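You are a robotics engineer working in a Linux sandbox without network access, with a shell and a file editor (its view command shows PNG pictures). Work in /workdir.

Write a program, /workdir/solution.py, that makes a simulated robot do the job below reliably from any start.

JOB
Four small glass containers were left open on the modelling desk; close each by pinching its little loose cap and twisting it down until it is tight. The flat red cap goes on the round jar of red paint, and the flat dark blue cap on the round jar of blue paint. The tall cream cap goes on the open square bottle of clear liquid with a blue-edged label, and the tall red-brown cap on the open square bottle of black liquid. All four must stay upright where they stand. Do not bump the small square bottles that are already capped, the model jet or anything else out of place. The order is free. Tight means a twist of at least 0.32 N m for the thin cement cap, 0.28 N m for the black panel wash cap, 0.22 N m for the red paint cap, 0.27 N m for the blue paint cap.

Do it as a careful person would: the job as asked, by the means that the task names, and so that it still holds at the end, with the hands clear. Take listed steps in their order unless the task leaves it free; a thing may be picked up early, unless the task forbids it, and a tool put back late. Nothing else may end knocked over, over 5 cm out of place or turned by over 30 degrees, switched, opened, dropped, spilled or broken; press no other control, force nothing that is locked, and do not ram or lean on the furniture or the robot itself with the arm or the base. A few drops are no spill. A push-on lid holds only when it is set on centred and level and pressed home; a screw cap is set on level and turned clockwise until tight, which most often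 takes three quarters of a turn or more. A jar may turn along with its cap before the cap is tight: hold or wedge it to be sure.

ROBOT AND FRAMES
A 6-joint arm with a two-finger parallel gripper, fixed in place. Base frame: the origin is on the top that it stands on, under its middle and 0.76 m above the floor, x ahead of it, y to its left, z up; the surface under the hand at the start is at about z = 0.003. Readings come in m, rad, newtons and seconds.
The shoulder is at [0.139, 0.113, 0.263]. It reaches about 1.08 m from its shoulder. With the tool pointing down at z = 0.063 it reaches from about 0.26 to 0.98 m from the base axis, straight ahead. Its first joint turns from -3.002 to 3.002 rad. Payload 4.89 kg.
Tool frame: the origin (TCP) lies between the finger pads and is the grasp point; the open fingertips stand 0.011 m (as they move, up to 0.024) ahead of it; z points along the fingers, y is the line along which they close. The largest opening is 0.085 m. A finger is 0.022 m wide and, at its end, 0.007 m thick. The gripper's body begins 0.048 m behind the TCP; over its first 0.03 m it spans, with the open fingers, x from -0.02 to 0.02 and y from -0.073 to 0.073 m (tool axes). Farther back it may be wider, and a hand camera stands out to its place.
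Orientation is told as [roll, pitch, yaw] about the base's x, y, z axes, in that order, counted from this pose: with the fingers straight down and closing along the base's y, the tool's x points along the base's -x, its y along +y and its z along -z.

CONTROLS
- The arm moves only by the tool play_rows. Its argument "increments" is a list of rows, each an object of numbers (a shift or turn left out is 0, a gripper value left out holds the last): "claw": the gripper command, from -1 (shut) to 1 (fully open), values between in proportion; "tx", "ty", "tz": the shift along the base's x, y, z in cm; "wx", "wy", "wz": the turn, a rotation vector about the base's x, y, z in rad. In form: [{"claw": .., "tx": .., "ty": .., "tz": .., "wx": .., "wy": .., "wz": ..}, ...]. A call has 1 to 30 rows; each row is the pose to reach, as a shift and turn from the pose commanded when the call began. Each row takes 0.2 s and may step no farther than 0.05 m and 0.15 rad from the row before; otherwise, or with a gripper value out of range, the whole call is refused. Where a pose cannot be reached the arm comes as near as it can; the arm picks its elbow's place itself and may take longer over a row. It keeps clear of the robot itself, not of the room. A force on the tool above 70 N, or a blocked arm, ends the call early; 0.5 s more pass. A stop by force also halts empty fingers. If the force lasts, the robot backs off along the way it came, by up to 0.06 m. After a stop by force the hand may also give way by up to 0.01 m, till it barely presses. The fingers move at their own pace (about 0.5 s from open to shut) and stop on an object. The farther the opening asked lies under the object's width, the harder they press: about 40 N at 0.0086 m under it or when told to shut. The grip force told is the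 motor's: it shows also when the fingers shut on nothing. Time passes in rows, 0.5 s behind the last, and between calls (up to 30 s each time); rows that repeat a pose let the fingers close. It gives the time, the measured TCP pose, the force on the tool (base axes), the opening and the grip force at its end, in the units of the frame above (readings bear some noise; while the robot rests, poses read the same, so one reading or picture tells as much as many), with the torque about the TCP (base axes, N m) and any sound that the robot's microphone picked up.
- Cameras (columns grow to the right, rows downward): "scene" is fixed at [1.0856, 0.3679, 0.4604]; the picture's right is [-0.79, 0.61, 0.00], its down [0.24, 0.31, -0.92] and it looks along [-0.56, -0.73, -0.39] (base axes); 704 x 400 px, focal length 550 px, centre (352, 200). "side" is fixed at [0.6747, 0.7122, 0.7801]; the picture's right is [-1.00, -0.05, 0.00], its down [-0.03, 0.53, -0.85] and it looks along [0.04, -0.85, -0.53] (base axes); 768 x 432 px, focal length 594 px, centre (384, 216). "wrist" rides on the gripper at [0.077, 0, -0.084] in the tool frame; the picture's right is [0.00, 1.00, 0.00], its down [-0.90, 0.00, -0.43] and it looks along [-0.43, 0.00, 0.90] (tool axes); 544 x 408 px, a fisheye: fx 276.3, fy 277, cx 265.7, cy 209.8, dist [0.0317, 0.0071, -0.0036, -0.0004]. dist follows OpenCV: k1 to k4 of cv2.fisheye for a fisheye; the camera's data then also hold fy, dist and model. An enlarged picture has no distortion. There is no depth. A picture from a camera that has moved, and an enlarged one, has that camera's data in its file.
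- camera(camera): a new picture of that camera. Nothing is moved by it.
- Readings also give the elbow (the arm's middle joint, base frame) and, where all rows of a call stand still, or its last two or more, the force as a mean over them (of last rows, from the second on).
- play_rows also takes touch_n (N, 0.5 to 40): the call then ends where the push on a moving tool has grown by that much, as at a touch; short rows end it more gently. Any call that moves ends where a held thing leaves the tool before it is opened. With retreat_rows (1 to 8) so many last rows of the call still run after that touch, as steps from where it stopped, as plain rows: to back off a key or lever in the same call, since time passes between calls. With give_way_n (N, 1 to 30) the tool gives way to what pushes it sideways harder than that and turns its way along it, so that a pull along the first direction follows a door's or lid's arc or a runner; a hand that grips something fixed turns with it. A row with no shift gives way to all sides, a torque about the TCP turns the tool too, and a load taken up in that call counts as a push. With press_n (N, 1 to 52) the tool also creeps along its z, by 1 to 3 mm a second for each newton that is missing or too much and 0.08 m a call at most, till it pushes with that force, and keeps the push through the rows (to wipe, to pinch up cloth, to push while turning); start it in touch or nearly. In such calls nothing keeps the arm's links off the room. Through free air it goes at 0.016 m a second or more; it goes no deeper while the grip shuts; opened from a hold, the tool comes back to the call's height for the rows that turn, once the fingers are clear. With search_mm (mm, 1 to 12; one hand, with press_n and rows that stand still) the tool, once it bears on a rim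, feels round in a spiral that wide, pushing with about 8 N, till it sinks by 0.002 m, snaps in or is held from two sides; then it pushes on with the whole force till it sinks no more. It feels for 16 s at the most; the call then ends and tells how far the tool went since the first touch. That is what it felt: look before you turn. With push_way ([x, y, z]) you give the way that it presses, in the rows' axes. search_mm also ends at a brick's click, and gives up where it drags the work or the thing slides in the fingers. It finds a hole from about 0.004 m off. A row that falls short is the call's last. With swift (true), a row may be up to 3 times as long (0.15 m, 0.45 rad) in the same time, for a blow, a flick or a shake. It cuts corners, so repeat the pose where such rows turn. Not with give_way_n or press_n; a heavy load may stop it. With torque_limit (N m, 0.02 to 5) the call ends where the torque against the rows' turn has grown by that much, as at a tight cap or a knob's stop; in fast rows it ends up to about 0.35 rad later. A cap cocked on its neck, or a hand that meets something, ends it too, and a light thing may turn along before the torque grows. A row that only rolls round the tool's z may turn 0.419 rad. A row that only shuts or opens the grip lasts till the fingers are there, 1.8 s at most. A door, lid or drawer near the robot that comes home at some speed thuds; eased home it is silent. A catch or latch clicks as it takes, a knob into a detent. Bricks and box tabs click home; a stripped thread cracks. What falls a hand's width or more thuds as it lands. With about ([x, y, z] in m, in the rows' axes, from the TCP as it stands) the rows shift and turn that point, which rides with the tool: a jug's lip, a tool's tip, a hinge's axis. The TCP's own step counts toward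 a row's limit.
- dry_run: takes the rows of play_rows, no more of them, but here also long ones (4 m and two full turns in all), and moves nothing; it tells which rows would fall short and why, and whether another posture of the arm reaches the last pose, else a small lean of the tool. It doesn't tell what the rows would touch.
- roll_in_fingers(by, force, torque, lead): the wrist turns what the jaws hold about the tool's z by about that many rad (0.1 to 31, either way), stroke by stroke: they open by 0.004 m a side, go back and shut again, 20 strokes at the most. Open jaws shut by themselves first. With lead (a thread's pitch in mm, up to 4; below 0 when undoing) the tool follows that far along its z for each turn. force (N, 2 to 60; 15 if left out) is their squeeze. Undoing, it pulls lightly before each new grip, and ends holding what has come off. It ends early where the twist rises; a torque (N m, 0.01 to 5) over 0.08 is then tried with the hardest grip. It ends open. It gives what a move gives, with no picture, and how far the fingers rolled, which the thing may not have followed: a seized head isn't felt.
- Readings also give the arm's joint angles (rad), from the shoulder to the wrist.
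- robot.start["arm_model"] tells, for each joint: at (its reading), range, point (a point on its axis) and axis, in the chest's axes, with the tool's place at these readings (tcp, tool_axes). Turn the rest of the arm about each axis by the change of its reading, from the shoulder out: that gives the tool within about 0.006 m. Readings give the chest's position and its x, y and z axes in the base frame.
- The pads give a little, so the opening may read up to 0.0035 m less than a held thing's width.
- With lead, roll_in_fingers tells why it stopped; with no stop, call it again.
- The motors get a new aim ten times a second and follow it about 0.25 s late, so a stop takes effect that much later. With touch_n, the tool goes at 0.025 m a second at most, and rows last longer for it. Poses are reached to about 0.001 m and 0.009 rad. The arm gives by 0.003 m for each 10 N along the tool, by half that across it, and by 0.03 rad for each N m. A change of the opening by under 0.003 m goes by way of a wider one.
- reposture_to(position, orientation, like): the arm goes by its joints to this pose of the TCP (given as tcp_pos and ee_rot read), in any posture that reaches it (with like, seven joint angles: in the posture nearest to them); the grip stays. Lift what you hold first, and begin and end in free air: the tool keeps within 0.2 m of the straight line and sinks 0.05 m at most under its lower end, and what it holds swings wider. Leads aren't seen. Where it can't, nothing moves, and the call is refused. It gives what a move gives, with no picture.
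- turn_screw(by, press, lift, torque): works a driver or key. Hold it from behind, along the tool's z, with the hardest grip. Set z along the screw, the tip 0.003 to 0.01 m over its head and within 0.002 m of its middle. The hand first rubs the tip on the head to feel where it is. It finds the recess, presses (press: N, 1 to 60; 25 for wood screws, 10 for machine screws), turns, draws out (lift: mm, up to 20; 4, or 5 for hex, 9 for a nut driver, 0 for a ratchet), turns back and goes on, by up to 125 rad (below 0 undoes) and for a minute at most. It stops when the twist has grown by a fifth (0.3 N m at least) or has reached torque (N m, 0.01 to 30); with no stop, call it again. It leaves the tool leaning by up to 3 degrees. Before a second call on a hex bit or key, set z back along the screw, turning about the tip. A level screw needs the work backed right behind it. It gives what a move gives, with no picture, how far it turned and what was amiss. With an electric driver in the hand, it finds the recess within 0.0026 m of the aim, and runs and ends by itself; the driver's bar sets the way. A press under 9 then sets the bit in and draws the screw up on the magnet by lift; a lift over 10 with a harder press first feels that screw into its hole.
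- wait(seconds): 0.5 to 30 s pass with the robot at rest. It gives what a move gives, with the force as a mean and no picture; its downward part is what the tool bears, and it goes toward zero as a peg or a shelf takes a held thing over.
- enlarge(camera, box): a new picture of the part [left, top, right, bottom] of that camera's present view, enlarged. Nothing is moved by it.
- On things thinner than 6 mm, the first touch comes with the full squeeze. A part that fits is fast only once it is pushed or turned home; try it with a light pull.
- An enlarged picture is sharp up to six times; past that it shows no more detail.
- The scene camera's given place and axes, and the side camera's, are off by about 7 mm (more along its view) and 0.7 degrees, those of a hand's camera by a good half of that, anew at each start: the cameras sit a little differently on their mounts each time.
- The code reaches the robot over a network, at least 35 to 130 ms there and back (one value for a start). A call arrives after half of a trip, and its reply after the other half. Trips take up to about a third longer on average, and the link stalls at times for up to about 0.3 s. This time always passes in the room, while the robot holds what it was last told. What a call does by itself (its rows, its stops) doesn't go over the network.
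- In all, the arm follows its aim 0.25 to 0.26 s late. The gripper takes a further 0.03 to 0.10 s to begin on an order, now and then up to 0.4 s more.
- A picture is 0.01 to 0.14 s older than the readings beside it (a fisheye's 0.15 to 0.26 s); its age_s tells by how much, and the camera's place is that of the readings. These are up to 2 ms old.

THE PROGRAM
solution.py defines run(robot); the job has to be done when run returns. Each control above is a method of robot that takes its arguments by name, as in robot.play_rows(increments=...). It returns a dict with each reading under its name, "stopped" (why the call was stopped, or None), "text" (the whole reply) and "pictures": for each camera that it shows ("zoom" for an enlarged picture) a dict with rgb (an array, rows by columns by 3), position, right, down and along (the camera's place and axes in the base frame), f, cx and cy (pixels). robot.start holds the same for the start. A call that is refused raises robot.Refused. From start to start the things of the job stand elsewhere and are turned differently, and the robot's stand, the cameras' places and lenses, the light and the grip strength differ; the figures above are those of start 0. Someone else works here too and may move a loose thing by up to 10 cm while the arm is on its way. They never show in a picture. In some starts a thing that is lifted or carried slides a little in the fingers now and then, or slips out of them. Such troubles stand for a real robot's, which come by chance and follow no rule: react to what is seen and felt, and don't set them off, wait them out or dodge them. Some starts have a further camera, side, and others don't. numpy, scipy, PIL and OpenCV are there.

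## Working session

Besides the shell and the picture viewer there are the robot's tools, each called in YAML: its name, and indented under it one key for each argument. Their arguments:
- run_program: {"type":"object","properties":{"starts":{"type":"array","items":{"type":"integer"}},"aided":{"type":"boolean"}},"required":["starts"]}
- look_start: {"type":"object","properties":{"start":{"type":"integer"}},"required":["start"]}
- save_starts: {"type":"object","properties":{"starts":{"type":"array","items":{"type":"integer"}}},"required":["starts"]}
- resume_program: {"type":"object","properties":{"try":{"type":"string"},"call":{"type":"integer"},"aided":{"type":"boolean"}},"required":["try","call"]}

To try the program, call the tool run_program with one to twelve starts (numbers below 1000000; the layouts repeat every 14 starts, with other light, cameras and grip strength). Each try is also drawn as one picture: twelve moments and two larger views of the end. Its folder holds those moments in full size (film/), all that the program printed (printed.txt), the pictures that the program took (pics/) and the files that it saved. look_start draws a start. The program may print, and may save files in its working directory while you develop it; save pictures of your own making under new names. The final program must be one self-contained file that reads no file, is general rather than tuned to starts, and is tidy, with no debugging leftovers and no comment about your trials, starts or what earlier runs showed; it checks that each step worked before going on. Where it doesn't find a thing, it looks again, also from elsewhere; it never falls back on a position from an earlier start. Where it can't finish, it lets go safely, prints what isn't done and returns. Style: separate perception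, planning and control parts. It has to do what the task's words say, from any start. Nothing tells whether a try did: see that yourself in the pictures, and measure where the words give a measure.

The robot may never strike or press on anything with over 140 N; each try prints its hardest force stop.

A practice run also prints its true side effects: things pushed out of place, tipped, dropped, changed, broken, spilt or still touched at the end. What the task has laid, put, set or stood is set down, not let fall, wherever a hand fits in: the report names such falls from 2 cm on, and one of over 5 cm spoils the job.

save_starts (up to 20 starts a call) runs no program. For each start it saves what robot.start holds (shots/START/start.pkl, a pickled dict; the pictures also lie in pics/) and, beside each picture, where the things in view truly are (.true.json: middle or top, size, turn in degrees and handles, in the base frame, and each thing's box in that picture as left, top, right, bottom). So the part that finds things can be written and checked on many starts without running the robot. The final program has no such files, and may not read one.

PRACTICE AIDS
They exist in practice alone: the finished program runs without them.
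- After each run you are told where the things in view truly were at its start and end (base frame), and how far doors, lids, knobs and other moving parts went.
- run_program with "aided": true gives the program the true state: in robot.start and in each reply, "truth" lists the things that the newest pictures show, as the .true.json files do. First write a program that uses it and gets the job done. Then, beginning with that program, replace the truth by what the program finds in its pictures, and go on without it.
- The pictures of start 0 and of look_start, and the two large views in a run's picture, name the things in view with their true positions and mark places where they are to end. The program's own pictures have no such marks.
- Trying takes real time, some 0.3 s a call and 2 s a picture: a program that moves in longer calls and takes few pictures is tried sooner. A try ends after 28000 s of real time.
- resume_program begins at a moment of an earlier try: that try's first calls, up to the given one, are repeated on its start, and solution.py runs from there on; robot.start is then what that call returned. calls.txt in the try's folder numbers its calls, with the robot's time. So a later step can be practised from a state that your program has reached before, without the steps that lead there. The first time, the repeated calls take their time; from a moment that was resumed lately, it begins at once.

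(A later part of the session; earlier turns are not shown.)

```bash
cd /workdir && cat parts/p3_stereo.py parts/p4_things.py
```

```text
# ======================================================================================
# Perception of depth: the mount of the hand's camera and the shape of the clutter
# ======================================================================================


def grey(view):
    return cv2.cvtColor(view.rgb, cv2.COLOR_RGB2GRAY)


def ray_gaps(starts_a, rays_a, starts_b, rays_b):
    """By what angle two rays miss each other, and where they come closest."""
    base, normal = starts_b - starts_a, np.cross(rays_a, rays_b)
    square = np.maximum(dot(normal, normal), 1e-9)
    far_a, far_b = dot(np.cross(base, rays_b), normal) / square, dot(np.cross(base, rays_a), normal) / square
    miss = dot(base, normal) / np.sqrt(square) / np.hypot(far_a, far_b)
    return miss, starts_a + far_a[..., None] * rays_a, np.minimum(far_a, far_b)


def matched_features(views):
    """Pairs of views and of rays, in each camera's own axes, that show the same spot."""
    sift, features = cv2.SIFT_create(900, contrastThreshold=0.02), []
    for view in views:
        clear = cv2.erode(view.clear.astype(np.uint8), np.ones((9, 9)))
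        spots, marks = sift.detectAndCompute(cv2.resize(grey(view), None, fx=2, fy=2, interpolation=cv2.INTER_CUBIC),
                                             cv2.resize(clear, None, fx=2, fy=2))
        sharp = [k for k, spot in enumerate(spots) if spot.size < 24]
        pixels = (np.array([spots[k].pt for k in sharp]).reshape(-1, 2) - 0.75) / 2
        features.append((view.local_rays(pixels), marks[sharp] if sharp else None))
    pairs = []
    for a, b in itertools.combinations(range(len(views)), 2):
        (rays_a, marks_a), (rays_b, marks_b) = features[a], features[b]
        if min(len(rays_a), len(rays_b)) < 10 or not 0.04 < np.linalg.norm(views[a].position - views[b].position) < 0.4:
            continue
        found = [(best.queryIdx, best.trainIdx) for best, second in cv2.BFMatcher().knnMatch(marks_a, marks_b, k=2)
                 if best.distance < 0.72 * second.distance]
        first, other = np.array(found, int).reshape(-1, 2).T
        miss, points, far = ray_gaps(views[a].position, rays_a[first] @ views[a].axes.T,
                                     views[b].position, rays_b[other] @ views[b].axes.T)
        good = (abs(miss) < 0.06) & (far > 0.1) & (points[:, 2] > -0.08) & (points[:, 2] < 0.2)
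        pairs += [(a, b, *rays_a[i], *rays_b[j]) for i, j in zip(first[good], other[good])]
    return np.array(pairs).reshape(-1, 8)


def find_mount(views):
    """The correction to the given pose of the hand's camera that makes the rays of matched features meet."""
    pairs = matched_features(views)
    positions = np.array([view.given_position for view in views])
    axes = np.array([view.given_axes for view in views])

    def misses(correction):
        starts, turned = positions + axes @ correction[:3], axes @ turn(correction[3:])
        a, b = pairs[:, :2].T.astype(int)
        return ray_gaps(starts[a], (turned[a] @ pairs[:, 2:5, None])[..., 0],
                        starts[b], (turned[b] @ pairs[:, 5:8, None])[..., 0])[0]

    correction = np.zeros(6)
    for scale in (0.01, 0.003, 0.001):
        correction = least_squares(lambda guess: np.r_[misses(guess), 0.05 * guess], correction,
                                   loss="cauchy", f_scale=scale).x
    return correction


class Plumb:
    """The fine detail of a view, as a camera at the same spot would see it that points straight down."""

    WINDOW = (7, 7)

    def __init__(self, view, focal):
        self.position, self.focal = view.position, focal
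        rays = view.rays(view.pixels()[::8, ::8][view.clear[::8, ::8]])
        spots = (focal * rays[:, :2] / np.maximum(-rays[:, 2:], 0.01)).clip(-focal, focal)
        self.corner = np.floor(spots.min(0))
        across = np.stack(np.meshgrid(*map(np.arange, self.corner, spots.max(0))), -1) / focal
        rays = np.dstack([across, -np.ones(across.shape[:2])])
        pixels = view.project(view.position + rays)
        seen = view.inside(pixels) & (sample(view.clear.astype(np.float32), pixels) > 0.99)
        self.seen = cv2.erode(seen.astype(np.uint8), np.ones(self.WINDOW), borderValue=0)
        blur = 0.55 * max(view.focal[0] / focal, 1.0)
        image = np.log(sample(cv2.GaussianBlur(grey(view).astype(np.float32), (0, 0), blur), pixels) + 25)
        detail = image - cv2.GaussianBlur(image, (0, 0), 2.0)
        self.detail = self.seen * detail / np.sqrt(cv2.blur(detail * detail, self.WINDOW) + 0.004 ** 2)
        slopes = [np.int16(1000 * cv2.Sobel(image, -1, *way, scale=1 / 8)) for way in ((1, 0), (0, 1))]
        self.edges = np.nonzero(cv2.Canny(*slopes, 10, 18, L2gradient=True) * self.seen)
        self.rays = rays[self.edges]

    def likeness(self, other, z):
        """At each edge pixel, how well the other view agrees if it lies at height z, and whether that view sees it."""
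        scale = (self.position[2] - z) / (other.position[2] - z)
        shift = self.focal * (self.position - other.position)[:2] / (other.position[2] - z) + scale * self.corner - other.corner
        seen = other.seen[tuple((scale * self.edges[k] + shift[1 - k]).astype(int).clip(0, other.seen.shape[k] - 1) for k in (0, 1))]
        detail = cv2.warpAffine(other.detail, np.c_[scale * np.eye(2), shift], self.detail.shape[::-1],
                                flags=cv2.WARP_INVERSE_MAP | cv2.INTER_LINEAR)
        return cv2.blur(detail * self.detail, self.WINDOW)[self.edges].clip(0, 1) * seen, seen

    def edge_points(self, others, highest):
        """Where the edges lie in space, as far as the other views agree on it beyond doubt."""
        base = np.median([np.linalg.norm(other.position - self.position) for other in others])
        nearness = np.arange(1 / (self.position[2] + 0.015), 1 / (self.position[2] - highest), 1 / (self.focal * base))
        scores = np.zeros((len(nearness), len(self.rays)), np.float32)
        for level, z in enumerate(self.position[2] - 1 / nearness):
            alike, seen = np.sum([self.likeness(other, z) for other in others], axis=0)
            scores[level] = alike / np.maximum(seen + 0.3, 2.3)
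        best, each = scores.argmax(0).clip(1, len(nearness) - 2), np.arange(len(self.rays))
        below, peak, above = (scores[best + k, each] for k in (-1, 0, 1))
        rival = np.where(abs(np.arange(len(nearness))[:, None] - best) > 4, scores, 0).max(0)
        sure = (peak > 0.4) & (peak > rival + 0.05) & (peak > np.maximum(below, above))
        level = best[sure] + 0.5 * (above - below)[sure] / (2 * peak - above - below)[sure]
        return self.position + self.rays[sure] / np.interp(level, np.arange(len(nearness)), nearness)[:, None]


def edge_cloud(views, focal, highest, tolerance, witnesses):
    """Points on the edges of things, kept if so many further views find them as well."""
    plumbs = [Plumb(view, focal) for view in views]
    clouds = []
    for plumb in plumbs:
        others = sorted(plumbs, key=lambda other: np.linalg.norm(other.position - plumb.position))[1:6]
        clouds.append(plumb.edge_points(others, highest))
    points = np.vstack(clouds)
    votes = sum(np.isfinite(cKDTree(cloud * [1, 1, 0.5]).query(points * [1, 1, 0.5], distance_upper_bound=tolerance)[0])
                for cloud in clouds)
    return points[votes > witnesses]


def tidied(cloud):
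    """The cloud, thinned out and rid of lone specks; a fourth column tells how far a sparse point may be doubted."""
    _, first, counts = np.unique(np.floor(cloud / 0.0015), axis=0, return_index=True, return_counts=True)
    points = cloud[first]
    links = cKDTree(points).query_pairs(0.007, output_type="ndarray").T
    _, clumps = connected_components(coo_matrix((np.ones(links.shape[1]), links), shape=(len(points),) * 2), directed=False)
    solid = cKDTree(points[np.bincount(clumps, counts)[clumps] >= 40])
    points = points[np.isfinite(solid.query(points, distance_upper_bound=0.013)[0])]
    density = cKDTree(cloud * [1, 1, 0.6]).query_ball_point(points * [1, 1, 0.6], 0.003, return_length=True)
    return np.c_[points, 0.010 * np.maximum(1 - density / 16, 0)]


def find_wall(cloud, rough):
    """The plane of the outermost long line of raised edges behind a rough plane, or that plane if there is none."""
    behind = cloud[(abs(cloud[:, :3] @ rough[:3] + rough[3] + 0.045) < 0.055) & (cloud[:, 2] > 0.02), :3]
    lines = []
    for normal in turn(np.outer(np.radians(np.arange(-4, 4.1, 0.25)), UP)) @ rough[:3]:
        cells = np.unique(np.c_[np.round(behind @ normal / 0.003), np.round(behind @ np.cross(normal, UP) / 0.01)], axis=0)
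        offsets, lengths = np.unique(cells[:, 0], return_counts=True)
        if lengths.max(initial=0) >= 15:
            lines.append(((lengths ** 2).sum(), np.r_[normal, -0.003 * offsets[lengths > 0.6 * lengths.max()].min() - 0.003]))
    return max(lines, key=lambda line: line[0])[1] if lines else rough


# ======================================================================================
# Perception of the things of the job: round outlines at known heights, told apart by colour
# ======================================================================================


@dataclass(frozen=True)
class Kind:
    """A thing's size, its round edges as (height, radius), and the tints of its middle and its rim."""
    name: str
    radius: float
    shoulder: float
    height: float
    rings: tuple
    tints: tuple


@dataclass(frozen=True)
class Job:
    """A cap and its container, how far the tight cap reaches down over the neck, and the twist that makes it tight."""
    cap: Kind
    container: Kind
    overlap: float
    torque: float

    def seat(self, foot):
        """Where the foot of the tight cap lies when the container's foot is here."""
        return foot + (self.container.height - self.overlap) * UP


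FLAT_CAP, TALL_CAP = (0.0155, 0.013, 0.013), (0.0135, 0.026, 0.026)
JAR, BOTTLE = (0.016, 0.033, 0.042), (0.026, 0.036, 0.050)
JAR_RINGS = ((0.0286, 0.0156), (0.0296, 0.0122))
JOBS = (
    Job(Kind("red paint cap", *FLAT_CAP, ((0.0116, 0.0155),), ((0.68, 0.10, -0.75), (0.68, 0.15, -0.75))),
        Kind("red paint jar", *JAR, JAR_RINGS, ((0.12, -0.34, -0.42), (0.63, 0.00, -0.95))), 0.009, 0.22),
    Job(Kind("blue paint cap", *FLAT_CAP, ((0.0112, 0.0155),), ((-0.20, 0.34, -0.85), (-0.22, 0.38, -0.85))),
        Kind("blue paint jar", *JAR, JAR_RINGS, ((0.10, -0.32, -0.44), (-0.11, 0.24, -0.87))), 0.009, 0.27),
    Job(Kind("black panel wash cap", *TALL_CAP, ((0.0249, 0.0135),), ((0.36, -0.01, -0.90), (0.32, 0.07, -0.85))),
        Kind("black panel wash", *BOTTLE, ((0.0275, 0.0167), (0.0335, 0.0096)),
             ((0.01, 0.00, -1.80), (0.00, -0.02, -1.15))), 0.010, 0.28),
    Job(Kind("thin cement cap", *TALL_CAP, ((0.0259, 0.0135),), ((0.07, -0.18, -0.06), (0.07, -0.18, -0.06))),
        Kind("thin cement", *BOTTLE, ((0.0264, 0.0167),), ((-0.04, -0.03, -0.35), (-0.07, -0.03, -0.46))), 0.010, 0.32))


def level_grid(middle, half, cell):
    steps = np.arange(-int(half / cell), int(half / cell) + 1) * cell
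    return middle + np.stack(np.meshgrid(steps, steps, [0.0]), -1)[:, :, 0]


def seen_from_above(view, points):
    """The pixels of the points, and whether the view shows them steeply from above."""
    pixels, toward = view.project(points), view.position - points
    steep = toward[..., 2] ** 2 > (0.25 if view.dist is None else 0.5) * dot(toward, toward)
    return pixels, view.inside(pixels, 2) & steep & (sample(view.clear.astype(np.float32), pixels) > 0.99)


def edge_field(view, grid):
    """The view's edges on a level grid as two maps of their doubled direction, and a map of where it sees the grid."""
    pixels, seen = seen_from_above(view, grid)
    image = np.log(sample(cv2.GaussianBlur(view.rgb.astype(np.float32), (0, 0), 0.6), pixels) + 20)
    dx, dy = cv2.Sobel(image, -1, 1, 0, scale=1 / 8), cv2.Sobel(image, -1, 0, 1, scale=1 / 8)
    strength = np.sqrt((dx * dx + dy * dy).sum(-1))
    weight = seen / (strength * (strength + 0.03) + 1e-9)
    return np.dstack([(dx * dx - dy * dy).sum(-1) * weight, (2 * dx * dy).sum(-1) * weight, seen]).astype(np.float32)


def ring_match(field, radius):
    """At each cell, how well the edges follow a ring of this radius (in cells) around it."""
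    x, y = np.meshgrid(*[np.arange(-int(radius) - 3, int(radius) + 4)] * 2)
    ring = np.exp(-0.5 * ((np.hypot(x, y) - radius) / 0.8) ** 2)
    ring, angle = ring / ring.sum(), 2 * np.arctan2(y, x)
    cosine, sine, seen = (cv2.filter2D(field[..., k], -1, ring * part, borderType=cv2.BORDER_CONSTANT)
                          for k, part in enumerate((np.cos(angle), np.sin(angle), 1.0)))
    return (cosine + sine) / np.hypot(seen, 0.7)


def white_of(views):
    """The colour that the white paper has in this light."""
    colours = np.vstack([view.rgb[view.clear][::7] for view in views]).astype(float)
    colours = colours[(colours.max(1) < 245) & (colours.min(1) > 0.6 * colours.max(1))]
    return np.median(colours[colours.sum(1) > np.percentile(colours.sum(1), 65)], axis=0)


def tint(views, white, points):
    """Redness, blueness and lightness, against white, of what the views show at the points."""
    tints = []
    for view in views:
        pixels, seen = seen_from_above(view, points)
        if seen.mean() > 0.6:
            red, green, blue = np.log((np.median(sample(view.rgb, pixels[seen]), axis=0) + 8) / (white + 8))
            tints.append((red - green, blue - green, green))
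    return np.median(tints, axis=0) if tints else np.full(3, np.inf)


def resemblance(views, white, kind, foot, match):
    """How much a thing whose outline matches so well here is like this kind, colours and all; 1 at the most."""
    height, radius = kind.rings[0]
    rounds = [circle(foot + height * UP, share * radius, 24)[0] for share in (0.25, 0.5, 0.87)]
    seen = [tint(views, white, np.vstack(rounds[:2])), tint(views, white, rounds[2])]
    tolerances = np.array([(0.05, 0.05, 0.30), (0.12, 0.12, 0.35)]) + np.abs(kind.tints) @ [(0.4, 0, 0), (0, 0.4, 0), (0.04, 0.04, 0.25)]
    return match ** 2 * np.exp(-0.5 * ((np.subtract(seen, kind.tints) / tolerances) ** 2).max())


def outline_match(views, rings, middle, half, cell):
    """For feet on a level grid, how well the views show these rings above them."""
    return np.mean([ring_match(sum(edge_field(view, level_grid(middle + height * UP, half, cell)) for view in views), radius / cell)
                    for height, radius in rings], axis=0)


def likely_spots(views, white, kind, middle, half):
    """The spots where wide views may show a thing of this kind, the likeliest first."""
    match = outline_match(views, kind.rings[:1], middle, half, 0.0013)
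    peaks = (match == ndimage.maximum_filter(match, 13)) & (match > 0.08)
    strongest = np.argsort(-match[peaks])[:60]
    spots = level_grid(middle, half, 0.0013)[peaks][strongest]
    worth = np.array([resemblance(views, white, kind, *found) for found in zip(spots, match[peaks][strongest])])
    return [spots[k] for k in np.argsort(-worth)[:4] if worth[k] > 0.015]


def vertex(below, peak, above):
    """Where the parabola through three evenly spaced values peaks, in steps from the middle one."""
    return float(np.clip(0.5 * (above - below) / max(2 * peak - above - below, 1e-9), -1, 1))


def fit_on_level(views, kind, near):
    """The foot, as high as the given one, at which a thing of this kind fits close views best, and how well."""
    cell, margin = 0.0003, 55
    match = outline_match(views, kind.rings, near, 0.03, cell)[margin:-margin, margin:-margin]
    row, column = np.add(np.unravel_index(match[1:-1, 1:-1].argmax(), np.subtract(match.shape, 2)), 1)
    cells = np.array([column + vertex(*match[row, column - 1:column + 2]), row + vertex(*match[row - 1:row + 2, column])])
    return near + np.r_[(cells - len(match) // 2) * cell, 0], match[row, column]


def fit_in_space(views, kind, near):
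    """The foot at which a thing of this kind fits close views from several sides best, and how well."""
    step = 0.0012
    fits = [fit_on_level(views, kind, near + k * step * UP) for k in range(-7, 8)]
    best = 1 + np.argmax([match for _, match in fits[1:-1]])
    return fit_on_level(views, kind, fits[best][0] + step * vertex(*[match for _, match in fits[best - 1:best + 2]]) * UP)


def identify(views, white, kind, near, ground):
    """The foot of the thing that close views show near here, if it is more like this kind than like any other, or None."""
    foot, match = fit_in_space(views, kind, near)
    rivals = [resemblance(views, white, other, *fit_on_level(views, other, at_height(foot, level)))
              for job in JOBS for other, level in ((job.cap, near[2]), (job.container, ground)) if other is not kind]
    return foot if match > 0.37 and resemblance(views, white, kind, foot, match) > max(0.05, *rivals) else None


def belongs_to(points, kind, foot):
    """Which of the points lie on a thing of this kind that stands here."""
    return (np.linalg.norm(points[:, :2] - foot[:2], axis=1) < kind.radius + 0.007) & (points[:, 2] < foot[2] + kind.height + 0.007)


def hull_of(kind, foot):
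    """Points (x, y, z, doubt) round a thing of this kind that stands here."""
    rounds = [(kind.shoulder / 2, kind.radius), (kind.shoulder, kind.radius), (kind.height, 0.013)]
    return np.pad(np.vstack([circle(foot + height * UP, radius, 48)[0] for height, radius in rounds]), ((0, 0), (0, 1)))
```

```bash
cd /workdir && cat parts/p6_planning.py parts/p7_arm.py
```

```text
# ======================================================================================
# Planning: clearance, routes and the poses to look and to work from
# ======================================================================================

WIDE_BERTH = 0.035
WRIST_BALLS = 15
GAZE = unit([-0.18, 0.0, 1.0])
POSTURE_SCALE = np.array([1, 1, 1, 0.26, 0.26, 0.08])


class Obstacles:
    """What the arm has to keep clear of: the lamp, the wall, and the clutter as points or as all that is under a ceiling."""

    def __init__(self, linkage, lamp, wall, clutter=None, ceiling=0.0):
        self.linkage = linkage
        self.lamp = cKDTree(placed(lamp_surface(), lamp)[0])
        self.wall = wall
        self.clutter = None if clutter is None else cKDTree(clutter[:, :3])
        self.ceiling = ceiling

    def _to_clutter(self, centres):
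        if self.clutter is None:
            return centres[..., 2] - self.ceiling
        return np.minimum(self.clutter.query(centres, distance_upper_bound=0.09)[0], centres[..., 2])

    def _rooms(self, position, axes, last):
        """The room from the lamp, the wall and the arm itself, and from the clutter for the balls from the wrist to the last."""
        centres, radii, own_room = self.linkage.balls(position, axes)
        low = slice(-len(HAND_BALLS) - WRIST_BALLS, last)
        lamp = np.minimum(self.lamp.query(centres, distance_upper_bound=0.13)[0], 0.13) - radii
        wall = centres @ self.wall[:3] + self.wall[3] - radii
        clutter = self._to_clutter(centres[..., low, :]) - radii[low]
        return np.stack([lamp.min(-1), wall.min(-1), own_room, clutter.min(-1)], -1)

    def of_arm(self, position, axes):
        """The room that the arm has, leaving aside how near the hand is to the clutter."""
        return self._rooms(position, axes, -len(HAND_BALLS)).min(-1)

    def rooms(self, postures):
        return self._rooms(*self.linkage.pose(postures), None)

    def of_posture(self, postures):
        return self.rooms(postures).min(-1)


def along_route(corners, count):
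    """So many postures on each leg between the corners, and the length of each step."""
    legs = np.diff(corners, axis=-2)
    postures = corners[..., :-1, None, :] + np.linspace(0, 1, count + 1)[1:, None] * legs[..., None, :]
    lengths = np.linalg.norm(legs * POSTURE_SCALE, axis=-1) / count
    return postures.reshape(corners.shape[:-2] + (-1, 6)), np.repeat(lengths, count, axis=-1)


def plan_route(obstacles, start, goal):
    """Corners of a short route that gives everything a wide berth, or None if there is no free one."""
    route = np.array([start, goal])
    ends = obstacles.rooms(route)

    def keeps(corners, least, most, gain):
        """Whether the room stays that of the ends, within these bounds; from a tighter end it has to grow at this rate."""
        postures, lengths = along_route(corners, 60)
        gone = np.cumsum(lengths)[:, None]
        grown = np.minimum(ends[0] + gain * gone, ends[1] + gain * (gone[-1] - gone))
        return (obstacles.rooms(postures) > np.minimum(ends.min(0).clip(least, most), grown) - 0.003).all()

    def costs(routes):
        postures, lengths = along_route(routes, 14)
        lack = np.maximum(WIDE_BERTH - obstacles.rooms(postures), 0) / WIDE_BERTH
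        return (lengths * (1 + (40 * lack ** 2 + 200 * lack ** 6).sum(-1))).sum(-1)

    if keeps(route, WIDE_BERTH / 2, WIDE_BERTH, 0.3):
        return route
    chance = np.random.default_rng(0)
    spread = np.array([0.12, 0.12, 0.06, 0.15, 0.15, 0.6]) * [[0], [0.6], [1], [0.6], [0]]
    routes = start + np.array([0, 0.1, 0.5, 0.9, 1])[None, :, None] * (goal - start)
    for effort in range(3):
        for scale in np.geomspace(1.0, 0.08, 10 + 6 * effort):
            parents = routes[chance.integers(len(routes), size=70 * (effort + 1))]
            changed = chance.random(parents.shape) < max(scale, 0.4)
            routes = np.concatenate([routes, parents + scale * spread * changed * chance.normal(size=parents.shape)])
            routes[:, 1:-1, 5] = routes[:, 1:-1, 5].clip(-obstacles.linkage.roll_limit, obstacles.linkage.roll_limit)
            routes = routes[np.argsort(costs(routes))[:6]]
        if keeps(routes[0], WIDE_BERTH / 2, WIDE_BERTH / 2, 0.15):
            break
    return routes[0] if keeps(routes[0], -1.0, 0.007, 0.0) else None


def plan_view(obstacles, lens, target, distance, yaw, pitch, berth):
    """The free posture that shows the target to the hand's camera most nearly as asked, or None."""
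    leans = np.arange(-0.48, 0.5, 0.12)
    changes = np.array(list(itertools.product(np.radians(np.arange(-180, 180, 15)), leans, leans, (0, 0.03, 0.06, 0.1))))
    changes = changes[np.argsort(abs(changes) @ [1, 3, 3.1, 15], kind="stable")]
    for batch in np.array_split(changes, 40):
        axes = tool_axes(yaw + batch[:, 0], pitch + batch[:, 1], batch[:, 2])
        ahead = lens + (distance + batch[:, 3:]) * GAZE
        postures = obstacles.linkage.posture(target - (axes @ ahead[..., None])[..., 0], axes)
        free = (abs(postures[:, 5]) < obstacles.linkage.roll_limit) & (obstacles.of_posture(postures) >= berth)
        if free.any():
            return postures[free][0]
    return None


YAW_STEP = np.radians(5)
YAWS = np.arange(72) * YAW_STEP
PITCHES = np.radians(np.arange(-28, 29, 4))
BANKS = np.radians(np.arange(-12, 13, 2))
SWEEPS = np.radians([25, 40, 60, 90, 130])
AMPLE_ROOM, LEAST_ROOM = 0.012, 0.0015
FINGER_GAP, PRESS_SWEEP = 0.008, np.radians(20)


@dataclass(frozen=True)
class Grip:
    """The hand's lean and opening, the point of the tool that is to lie on the work, and how awkward that is."""
    pitch: float
    bank: float
    opening: float
    hold: np.ndarray
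    cost: float


@dataclass(frozen=True)
class Stance:
    """A grip, the yaw it starts from, how far it may turn clockwise from there, and how cramped all that is."""
    grip: Grip
    yaw: float
    sweep: float
    cost: float

    def pose(self, place, turned=0.0):
        axes = tool_axes(self.yaw - turned, self.grip.pitch, self.grip.bank)
        return place - axes @ self.grip.hold, axes


def pinches(cap):
    """The grips with the pads on the cap's side and their corners above its foot; they hold the middle of that foot."""
    for pitch, depth, aside in itertools.product(PITCHES, (0.015, 0.009), (0.0, 0.003)):
        up = tool_axes(0.0, pitch)[2]
        tips = max(cap.height - depth, 0.003 + 0.011 * abs(up[0]))
        contact = cap.height - tips - aside * abs(up[0])
        if contact > 0.006:
            hold = tip_ahead(2 * cap.radius) * UP - tips * up + [aside * np.sign(pitch), 0, 0]
            yield Grip(pitch, 0.0, 2 * cap.radius + FINGER_GAP, hold, 0.6 * abs(pitch) + 0.001 / contact + 20 * aside)


def fingertip_grips():
    """The shut hand, upright or banked round the edge where its tips meet; these hold the middle of that edge."""
    return [Grip(0.0, bank, 0.0, tip_ahead(0.0) * UP, 1.5 * abs(bank)) for bank in BANKS]


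def within_reach(points, place, ground):
    """Those of the points above the ground that a hand could come near while it works at this place."""
    away = np.linalg.norm(points[:, :2] - place[:2], axis=1)
    lowest = np.maximum(place[2] - 0.012 + 0.3 * np.maximum(away - 0.045, 0), ground + 0.007)
    points = points[(away < 0.17) & (points[:, 2] > lowest)]
    points = points[np.argsort(points[:, 3], kind="stable")]
    return points[np.unique(np.floor(points[:, :3] / 0.002), axis=0, return_index=True)[1]]


def cheapest(stances):
    return min(filter(None, stances), key=lambda stance: stance.cost, default=None)


def best_stance(obstacles, points, place, grip, sweeps=(0.0,), rises=(0.0,)):
    """The roomiest stance for a grip that may turn by one of the sweeps and rise by each of the rises, or None."""
    axes = tool_axes(YAWS, grip.pitch, grip.bank)
    positions, boxes = place - axes @ grip.hold, hand_boxes(grip.opening)
    rooms = np.minimum(obstacles.of_arm(positions, axes) - 0.004, AMPLE_ROOM)
    rooms[abs(obstacles.linkage.posture(positions, axes)[:, 5]) > obstacles.linkage.roll_limit] = 0
    for k, rise in itertools.product(np.flatnonzero(rooms > LEAST_ROOM), rises):
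        rooms[k] = min(rooms[k], hand_clearance(points, positions[k] + rise * UP, axes[k], boxes))
    stances = []
    for sweep in sweeps:
        swept = np.min([np.roll(rooms, k) for k in range(round(sweep / YAW_STEP) + 1)], axis=0)
        k = np.argmax(swept + 0.05 * ndimage.gaussian_filter1d(swept, 3, mode="wrap"))
        if swept[k] > LEAST_ROOM:
            stances.append(Stance(grip, YAWS[k], sweep, grip.cost + 0.004 / swept[k] + (0.25 / sweep if sweep else 0)))
    return cheapest(stances)


def turning_stances(obstacles, points, job, foot, grips):
    """For each grip, the best stance to screw a cap onto the container whose foot is here, or None."""
    near = within_reach(points, job.seat(foot), foot[2])
    return [best_stance(obstacles, near, job.seat(foot), grip, SWEEPS, (0.0, 0.016)) for grip in grips]


def plan_pick(obstacles, points, cap_foot, turnings):
    """The stance to pick a cap up in such that its grip also suits one of the turning stances, or None."""
    near = within_reach(points, cap_foot, cap_foot[2])
    picks = [(best_stance(obstacles, near, cap_foot, turning.grip), turning) for turning in turnings if turning]
    return cheapest(replace(pick, cost=pick.cost + turning.cost - pick.grip.cost) for pick, turning in picks if pick)


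def plan_press(obstacles, points, top):
    """The stance in which the fingertips bear on the top of a cap and turn it, or None."""
    near = within_reach(points, top, -np.inf)
    return cheapest(best_stance(obstacles, near, top, grip, (PRESS_SWEEP,)) for grip in fingertip_grips())


# ======================================================================================
# Control: the arm, the fingers and the hand's camera
# ======================================================================================

JOINT_GIVE = np.array([0.27, 0.27, 0.27, 0.53, 0.53, 0.53]) * 1e-3
TOOL_GIVE = np.array([0.16e-3, 0.16e-3, 0.32e-3])
TOOL_TILT = 0.028
THREAD_LEAD = 0.0042 / (2 * np.pi)


class Setback(Exception):
    """A step did not work out."""


class Arm:
    """Drives the robot in absolute poses and keeps its latest readings."""

    def __init__(self, robot):
        self.robot = robot
        self.linkage = Linkage(robot.start)
        self.opening = FULL_OPENING
        self._read(robot.start)

    def call(self, control, **arguments):
        try:
            return getattr(self.robot, control)(**arguments)
        except self.robot.Refused as refusal:
            raise Setback(f"{control} was refused ({refusal})") from refusal

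    def _read(self, reply):
        self.position = np.array(reply["tcp_pos"], float)
        self.axes = Rotation.from_euler("xyz", reply["ee_rot"]).as_matrix() @ FINGERS_DOWN
        self.force = np.array(reply["force"], float)
        self.width = reply["width"]
        return reply.get("stopped")

    def _play(self, steps, rest=1, **options):
        """Plays rows of (shift, turn), the last one repeated, and tells why they stopped, if they did."""
        claw = float(np.clip(2 * self.opening / FULL_OPENING - 1, -1, 1))
        rows = [dict(zip(("tx", "ty", "tz", "wx", "wy", "wz"), map(float, np.r_[100 * step[:3], step[3:]])), claw=claw)
                for step in list(steps) + [steps[-1]] * rest]
        return self._read(self.call("play_rows", increments=rows, **options))

    def _ramp(self, step, count, **options):
        return self._play(np.linspace(0, 1, count + 1)[1:, None] * step, **options)

    def _error(self, position, axes):
        return np.r_[position - self.position, turn_between(self.axes, axes)]

    def _follow(self, positions, axes, pace, **options):
        """Goes through closely spaced poses, by no more than pace in a row, and tells why it stopped, if it did."""
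        while len(positions):
            steps = np.c_[positions - self.position, Rotation.from_matrix(axes @ self.axes.T).as_rotvec()]
            rows = [np.zeros(6)]
            for done, step in enumerate(steps, 1):
                following = steps[done] - rows[-1] if done < len(steps) else np.full(6, np.inf)
                if np.linalg.norm(following[:3]) > pace or np.linalg.norm(following[3:]) > 0.14:
                    rows.append(step)
                    if len(rows) > 26 or np.linalg.norm(step[3:]) > 2.6:
                        break
            stopped = self._play(rows[1:], **options)
            if stopped:
                return stopped
            positions, axes = positions[done:], axes[done:]
        return None

    def _line(self, position, axes):
        steps = np.linspace(0, 1, 151)[1:, None] * self._error(position, axes)
        return self.position + steps[:, :3], turn(steps[:, 3:]) @ self.axes

    def follow(self, positions, axes, pace=0.04):
        """Goes through poses that ought to be free."""
        stopped = self._follow(positions, axes, pace)
        if stopped:
            raise Setback(f"a move was cut short ({stopped})")

    def move(self, position, axes, pace=0.02):
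        self.follow(*self._line(position, axes), pace)

    def lift_off(self, height):
        """Rises from whatever the fingertips bear on; parting from it may end a call early."""
        goal = self.position + height * UP, self.axes
        if self._follow(*self._line(*goal), 0.003):
            self.move(*goal)

    def feel_toward(self, position, axes, pace):
        """Goes straight toward a pose, and tells whether it touched something on the way."""
        return bool(self._follow(*self._line(position, axes), pace, touch_n=4))

    def posture(self):
        return self.linkage.posture(self.position, self.axes)

    def yaw(self):
        return np.arctan2(-self.axes[1, 0], -self.axes[0, 0])

    def travel(self, route):
        self.follow(*self.linkage.pose(along_route(route, 300)[0]))

    def settle(self, position, axes):
        """Takes out what is left of the error in the pose."""
        for _ in range(4):
            error = self._error(position, axes)
            if np.linalg.norm(error[:2]) < 0.0004 and abs(error[2]) < 0.0008 and np.linalg.norm(error[3:]) < 0.007:
                break
            self.move(self.position + 0.8 * error[:3], turn(0.8 * error[3:]) @ self.axes)

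    def set_opening(self, opening):
        self.opening = opening
        self._play([np.zeros(6)])

    def _flex(self, position, axes, pivot):
        """How far the tool shifts and turns for each newton that pushes it up at the pivot."""
        load = np.r_[UP, np.cross(pivot - position, UP)]
        jacobian = self.linkage.jacobian(position, axes)
        return jacobian @ (JOINT_GIVE * (load @ jacobian)) + np.r_[axes @ (TOOL_GIVE * axes[2]), TOOL_TILT * load[3:]]

    def press(self, force, pivot):
        """Bears straight down on the pivot, leaning against the arm's flex so that nothing is dragged."""
        for _ in range(6):
            missing = force - self.force[2]
            if abs(missing) < 2 and np.linalg.norm(self.force[:2]) < 2.5:
                return
            step = -self._flex(self.position, self.axes, pivot) * missing * (0.9 if missing > 8 else 0.6)
            step[:2] += 0.18e-3 * self.force[:2]
            stopped = self._ramp(step, int(abs(missing) / 7) + 1, rest=3)
            if stopped:
                raise Setback(f"a press was cut short ({stopped})")
        if self.force[2] < 0.4 * force:
            raise Setback("what the hand bears on gives way")

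    def relieve(self, pivot):
        """Takes the load off the pivot."""
        for _ in range(3):
            if self.force[2] < 3:
                break
            self._ramp(self._flex(self.position, self.axes, pivot) * self.force[2], int(self.force[2] / 12) + 1, rest=2)

    def feel_for_hole(self):
        """Feels round on a rim till what the hand holds sinks in."""
        self._play([np.zeros(6)], rest=4, press_n=10, search_mm=4, push_way=[0.0, 0.0, -1.0])

    def twist(self, pivot, angle, pace, torque):
        """Screws clockwise round the upright through the pivot, keeping its load; tells whether the torque stopped it."""
        load, steps = self.force[2], []
        bent = load * self._flex(self.position, self.axes, pivot)
        for turned in np.linspace(0, angle, int(np.ceil(abs(angle) / pace)) + 1)[1:]:
            spin = turn(-turned * UP)
            position = pivot + spin @ (self.position - pivot) - THREAD_LEAD * turned * UP
            bend = load * self._flex(position, spin @ self.axes, pivot)
            steps.append(np.r_[position - self.position - bend[:3] + bent[:3], turn_between(turn(-bent[3:]), turn(-bend[3:]) @ spin)])
        stopped = self._play(steps, rest=2, torque_limit=torque)
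        if stopped and "torque" not in stopped:
            raise Setback(f"a twist was cut short ({stopped})")
        return bool(stopped)


class Eye:
    """Takes pictures with the hand's camera, corrected for the way it is mounted."""

    def __init__(self, arm):
        self.arm = arm
        self.correction = np.zeros(6)
        self.in_tool = View(arm.robot.start["pictures"]["wrist"])
        self.in_tool.position = arm.axes.T @ (self.in_tool.position - arm.position)
        self.in_tool.axes = arm.axes.T @ self.in_tool.axes

    def view_of(self, picture):
        arm = self.arm
        return View(picture, (arm.position, arm.axes, np.clip(arm.width, 0, FULL_OPENING))).remount(self.correction)

    def wide(self):
        return self.view_of(self.arm.call("camera", camera="wrist")["pictures"]["wrist"])

    def close(self, target, half):
        """An enlarged view of what lies within half of the target."""
        local = self.arm.axes.T @ (target - self.arm.position)
        reach = self.in_tool.focal * half / np.linalg.norm(local - self.in_tool.position)
        box = np.clip(self.in_tool.project(local) + [-reach, reach], 0, self.in_tool.size).ravel()
        return self.view_of(self.arm.call("enlarge", camera="wrist", box=[int(side) for side in box])["pictures"]["zoom"])

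    def all_round(self, pictures=None):
        """Views from every camera; in those of the fixed ones the arm is left out."""
        arm = self.arm
        pictures = pictures or {name: arm.call("camera", camera=name)["pictures"][name] for name in arm.robot.start["pictures"]}
        centres, radii, _ = arm.linkage.balls(arm.position, arm.axes)
        fingers = arm.position + [(0, side * (arm.width / 2 + 0.012), z) for side in (-1, 1) for z in (0, -0.03, -0.06)] @ arm.axes.T
        return [self.view_of(picture) if name == "wrist" else View(picture).hide(np.vstack([centres, fingers]), np.r_[radii, [0.022] * 6])
                for name, picture in pictures.items()]
```

```bash
cd /workdir && sed -n 1,290p parts/p8_task.py
```

```text
# ======================================================================================
# The task: looking round, and closing one container after the other
# ======================================================================================

TALLEST_CLUTTER = 0.19
DESK_RASTER = (-0.06, 0.07, 0.20, 0.33), np.arange(-0.15, 0.31, 0.075)
WIDE_RASTER = (0.38, 0.26, 0.14, 0.02, -0.10), np.arange(-0.25, 0.36, 0.12)
HOVER = 0.07
SEATING_PRESS, PINCH_PRESS, FINGERTIP_PRESS = 10.0, 23.0, 63.0
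FIRST_TWIST, SLOW_TWIST, BRISK_TWIST = np.radians(40), 0.06, 0.13
SEAT_TORQUE, SEAT_TOLERANCE = 0.08, 0.003
DESK_FRICTION = 0.29
ATTEMPTS = 6


class Scout:
    """Moves the hand's camera about, and keeps what is known of the desk."""

    def __init__(self, arm):
        self.arm, self.eye = arm, Eye(arm)
        self.places = {}
        self.mat = self.lamp = self.wall = self.obstacles = None
        self.views = self.cloud = self.white = None
        self.first_views = self.eye.all_round(arm.robot.start["pictures"])

    def points(self, *left_out):
        """The clutter and the things of the job, but for these."""
        return np.vstack([self.cloud] + [hull_of(kind, foot) for kind, foot in self.places.items() if kind not in left_out])

    def has_found(self, job):
        return {job.cap, job.container} <= self.places.keys()

    def _gap(self, job):
        return (self.places[job.cap] - job.seat(self.places[job.container]))[2] if self.has_found(job) else -np.inf

    def is_covered(self, job):
        """Whether the cap is up on its container, be it only on the rim."""
        return self._gap(job) > -0.005

    def is_capped(self, job):
        """Whether the cap is over its container's neck."""
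        return -0.005 < self._gap(job) < job.overlap - 0.002

    def note(self, kind, foot):
        """Keeps where a thing stands, or with None that it stands nowhere; a capped container goes with its cap."""
        self.places.pop(kind, None)
        if foot is not None:
            self.places[kind] = foot
        for job in JOBS:
            if kind is job.cap and self.is_covered(job):
                under = at_height(foot, self.places[job.container][2])
                if self.is_capped(job) or np.linalg.norm(under - self.places[job.container]) > 0.008:
                    self.places[job.container] = under
        self._map()

    def _vacate(self, kind, foot):
        """Takes a thing of the job out of the clutter."""
        self.cloud = self.cloud[~belongs_to(self.cloud, kind, foot)]

    def _map(self):
        points = self.points()
        self.obstacles = Obstacles(self.arm.linkage, self.lamp, self.wall, points[points[:, 2] > self.mat[2] + 0.008])

    def _map_roughly(self, ceiling):
        self.wall = wall_behind(self.lamp)[0]
        self.obstacles = Obstacles(self.arm.linkage, self.lamp, self.wall, ceiling=ceiling)

    def reach(self, posture):
        """Goes to a posture, if it is one and there is a free way; tells whether it did."""
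        route = None if posture is None else plan_route(self.obstacles, self.arm.posture(), posture)
        if route is not None:
            self.arm.travel(route)
        return route is not None

    def face(self, target, distance, yaw, pitch, berth):
        return self.reach(plan_view(self.obstacles, self.eye.in_tool.position, target, distance, yaw, pitch, berth))

    def _sight_lamp(self):
        """Finds the mat and, roughly, the lamp; while they can't be made out, the hand rises out of the cameras' way."""
        for _ in range(5):
            mat = find_mat(self.first_views, 0.0)
            self.lamp = mat and find_lamp(self.first_views, *mat)
            if self.lamp is not None:
                return mat
            self.arm.feel_toward(self.arm.position + 0.04 * UP, self.arm.axes, 0.005)
            self.first_views = self.eye.all_round()
        raise Setback("the mat and the lamp can't be made out")

    def _view_lamp(self):
        """Looks at the lamp from two sides, again if it is not where it seemed, and returns the hand's views of it."""
        self.mat, mat_yaw = self._sight_lamp()
        self.arm.set_opening(0.02)
        views, lamp_views = self.first_views, []
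        for swing in (-0.3, 0.5, -0.3, 0.5):
            toward, seemed = unit(at_height(self.lamp, 0.0) - self.mat), self.lamp
            self._map_roughly(min(TALLEST_CLUTTER, self.arm.position[2] - 0.05))
            if len(lamp_views) < 2 and self.face(self.mat + 0.32 * toward + 0.24 * UP, 0.42,
                                                 np.arctan2(toward[1], toward[0]) + swing, -0.9, 0.05):
                latest = self.eye.all_round()
                better = find_lamp(views + latest, self.mat, mat_yaw)
                views, self.lamp = latest, seemed if better is None else better
                if np.linalg.norm((self.lamp - seemed)[:2]) < 0.2:
                    lamp_views += [view for view in latest if view.dist is not None]
        return lamp_views

    def _raster(self, across, along):
        """Views from above, at spots that count from the mat's middle toward the wall and along it, away from the lamp."""
        yaw, views = self.lamp[2], []
        away = heading(yaw) * np.sign(heading(yaw) @ (self.mat - at_height(self.lamp, 0.0)))
        for row, depth in enumerate(across):
            for step in along[::1 - 2 * (row % 2)]:
                target = self.mat + step * away - depth * heading(yaw + np.pi / 2)
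                if self.face(target, 0.37, yaw + np.pi * (row % 2 - 0.5), (0.27, 0.09)[len(views) % 2], 0.03):
                    views.append(self.eye.wide())
        if len(views) < 8:
            raise Setback("the desk can't be looked over")
        return views

    def survey(self):
        """Looks the desk over: gauges the camera's mount, and maps the lamp, the wall and the clutter."""
        lamp_views = self._view_lamp()
        self._map_roughly(TALLEST_CLUTTER)
        self.views = self._raster(*DESK_RASTER)
        self.eye.correction = find_mount(self.views)
        for view in self.views + lamp_views:
            view.remount(self.eye.correction)
        if lamp_views:
            self.lamp = refine_lamp(lamp_views, self.lamp)
        self._map_clutter()

    def survey_again(self):
        self.views = self._raster(*DESK_RASTER)
        self._map_clutter()

    def _map_clutter(self):
        self.cloud = tidied(edge_cloud(self.views, 220, 0.22, 0.002, 2))
        for kind, foot in self.places.items():
            self._vacate(kind, foot)
        self.wall = find_wall(self.cloud, wall_behind(self.lamp)[0])
        self.mat = at_height(self.mat, np.median(self.cloud[abs(self.cloud[:, 2]) < 0.015, 2]))
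        self.white = white_of(self.views)
        self._map()

    def _round(self, target, distance, take):
        """What take gives with the camera on three sides of the target."""
        yaws = np.arctan2(target[1], target[0]) - 0.25 + np.array([-2.1, 0.0, 2.1]) * (1 if self.arm.posture()[5] > 0 else -1)
        return [take() for yaw in yaws if self.face(target, distance, yaw, 0.0, 0.02)]

    def _was_empty(self, kind, foot):
        """Whether the survey saw nothing here, so that it is not a like thing among the clutter."""
        return (belongs_to(self.cloud, kind, foot) & (self.cloud[:, 2] > foot[2] + kind.height / 2)).sum() < 20

    def _spots(self, kind):
        """Spots worth a close look: where the thing was or belongs, and what wide views round there and of the desk show."""
        middle = self.mat - 0.1 * self.wall[:3]
        spots = [self.places[kind]] if kind in self.places else likely_spots(self.views, self.white, kind, middle, 0.42)
        yield from spots
        yield from [job.seat(self.places[job.container]) + 0.005 * UP for job in JOBS
                    if kind is job.cap and job.container in self.places and not self.is_covered(job)]
        if spots:
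            last, below = spots[0], at_height(spots[0], self.mat[2])
            views = self._round(below, 0.3, self.eye.wide)
            if last[2] > below[2] + 0.02:
                yield from filter(lambda spot: self._was_empty(kind, spot), likely_spots(views, self.white, kind, last, 0.15))
            yield from likely_spots(views, self.white, kind, below, 0.18)
        self.views = self._raster(*WIDE_RASTER)
        yield from likely_spots(self.views, self.white, kind, middle, 0.5)

    def locate(self, kind):
        """Finds a thing, makes sure of it from close by, and returns where its foot is."""
        missed = []
        for spot in self._spots(kind):
            target = spot + kind.rings[0][0] * UP
            views = self._round(target, 0.2, lambda: self.eye.close(target, 0.07))
            foot = identify(views, self.white, kind, spot, self.mat[2]) if len(views) > 1 else None
            if foot is not None:
                for vacated in [foot] + [old for old in missed[:1] if np.linalg.norm(old - foot) < 0.12]:
                    self._vacate(kind, vacated)
                self.note(kind, foot)
                return foot
            missed.append(spot)
        self.note(kind, None)
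        raise Setback(f"the {kind.name} can't be found")

    def glance(self, kind, within):
        """Where one close look from here shows a thing, if that is so near to its known place, or None."""
        foot = self.places[kind]
        seen, match = fit_on_level([self.eye.close(foot + kind.rings[0][0] * UP, 0.045)], kind, foot)
        return seen if match > 0.22 and np.linalg.norm(seen - foot) < within else None

    def confirm(self, kind, within):
        """Where a thing is, by a glance or else by a search."""
        seen = self.glance(kind, within)
        return self.locate(kind) if seen is None else seen

    def insist_on(self, kind):
        """Finds a thing anew, which is a setback if it is no longer where it was."""
        before = self.places[kind]
        if np.linalg.norm(self.locate(kind) - before) > 0.002:
            raise Setback(f"the {kind.name} has been moved")

    def check_round(self, job):
        """Looks whether the things of the other jobs that stood near this one's container have been moved."""
        here = self.places[job.container]
        for other in JOBS:
            for kind in (other.cap,) if self.is_covered(other) else (other.cap, other.container):
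                foot = self.places.get(kind)
                if other is not job and foot is not None and np.linalg.norm(foot - here) < 0.19:
                    with suppress(Setback):
                        if self.face(foot + kind.rings[0][0] * UP, 0.22, self.arm.yaw(), 0.0, 0.02):
                            self.confirm(kind, 0.004)


class Hand:
    """Brings the hand down on things from above, and back up again."""

    def __init__(self, scout):
        self.arm, self.scout = scout.arm, scout
        self.low = False

    def _go_to(self, position, axes):
        if np.linalg.norm(self.arm.position - position) > 0.002 and not self.scout.reach(self.arm.linkage.posture(position, axes)):
            raise Setback("there is no free way")
        self.arm.settle(position, axes)

    def hover(self, stance, place, kind=None):
        """Goes to stand off from a place, and makes sure that the thing there has not been moved."""
        if stance is None:
            raise Setback("there is no room for the hand")
        position, axes = stance.pose(place)
        position = position - HOVER * axes[:, 2]
        self._go_to(position, axes)
        if kind and self.scout.glance(kind, 0.002) is None:
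            self.scout.insist_on(kind)
            self._go_to(position, axes)

    def descend(self, stance, place):
        self.low = True
        if self.arm.feel_toward(*stance.pose(place), 0.005):
            raise Setback("the hand met something on its way down")
        self.arm.settle(*stance.pose(place))

    def touch_down(self, stance, place):
        """Sinks till the held point rests on something, no lower than the place, and returns where it is then."""
        if not self.arm.feel_toward(*stance.pose(place), 0.0015):
            raise Setback("there was nothing to bear on")
        return self.held_point(stance.grip)

    def held_point(self, grip):
        return self.arm.position + self.arm.axes @ grip.hold

    def slide_over(self, grip, place):
        """Brings what is pinched back over its place, if it has been dragged aside."""
        aside = at_height(place - self.held_point(grip), 0.0)
        if np.linalg.norm(aside) > 0.0015:
            self.arm.move(self.arm.position + aside, self.arm.axes)

    def turned(self, stance):
        """How far the hand has turned clockwise from the start of its stance."""
        return -turn_between(stance.pose(self.arm.position)[1], self.arm.axes)[2]

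    def pinching(self, cap):
        return abs(self.arm.width - 2 * cap.radius) < 0.003

    def pinch(self, cap, foot, grip):
        """Shuts the fingers on the cap whose foot is here, and returns the grip as it has turned out."""
        arm = self.arm
        arm.set_opening(0.0)
        if not self.pinching(cap):
            self.open_round(cap)
            raise Setback(f"the fingers did not close on the {cap.name}")
        return replace(grip, hold=arm.axes.T @ (foot - arm.position) * [1, 0, 1])

    def open_round(self, cap):
        self.arm.set_opening(2 * cap.radius + FINGER_GAP)

    def rise(self, straight_up=0.002):
        """Leaves the work: first straight up, and then back the way that the fingers point."""
        if self.low:
            self.arm.relieve(self.arm.position)
            self.arm.lift_off(straight_up)
            self.arm.move(self.arm.position - HOVER * self.arm.axes[:, 2], self.arm.axes)
            self.low = False


class Capper:
    """Does one job: picks the cap up, sets it on its container, screws it down and tightens it."""
```

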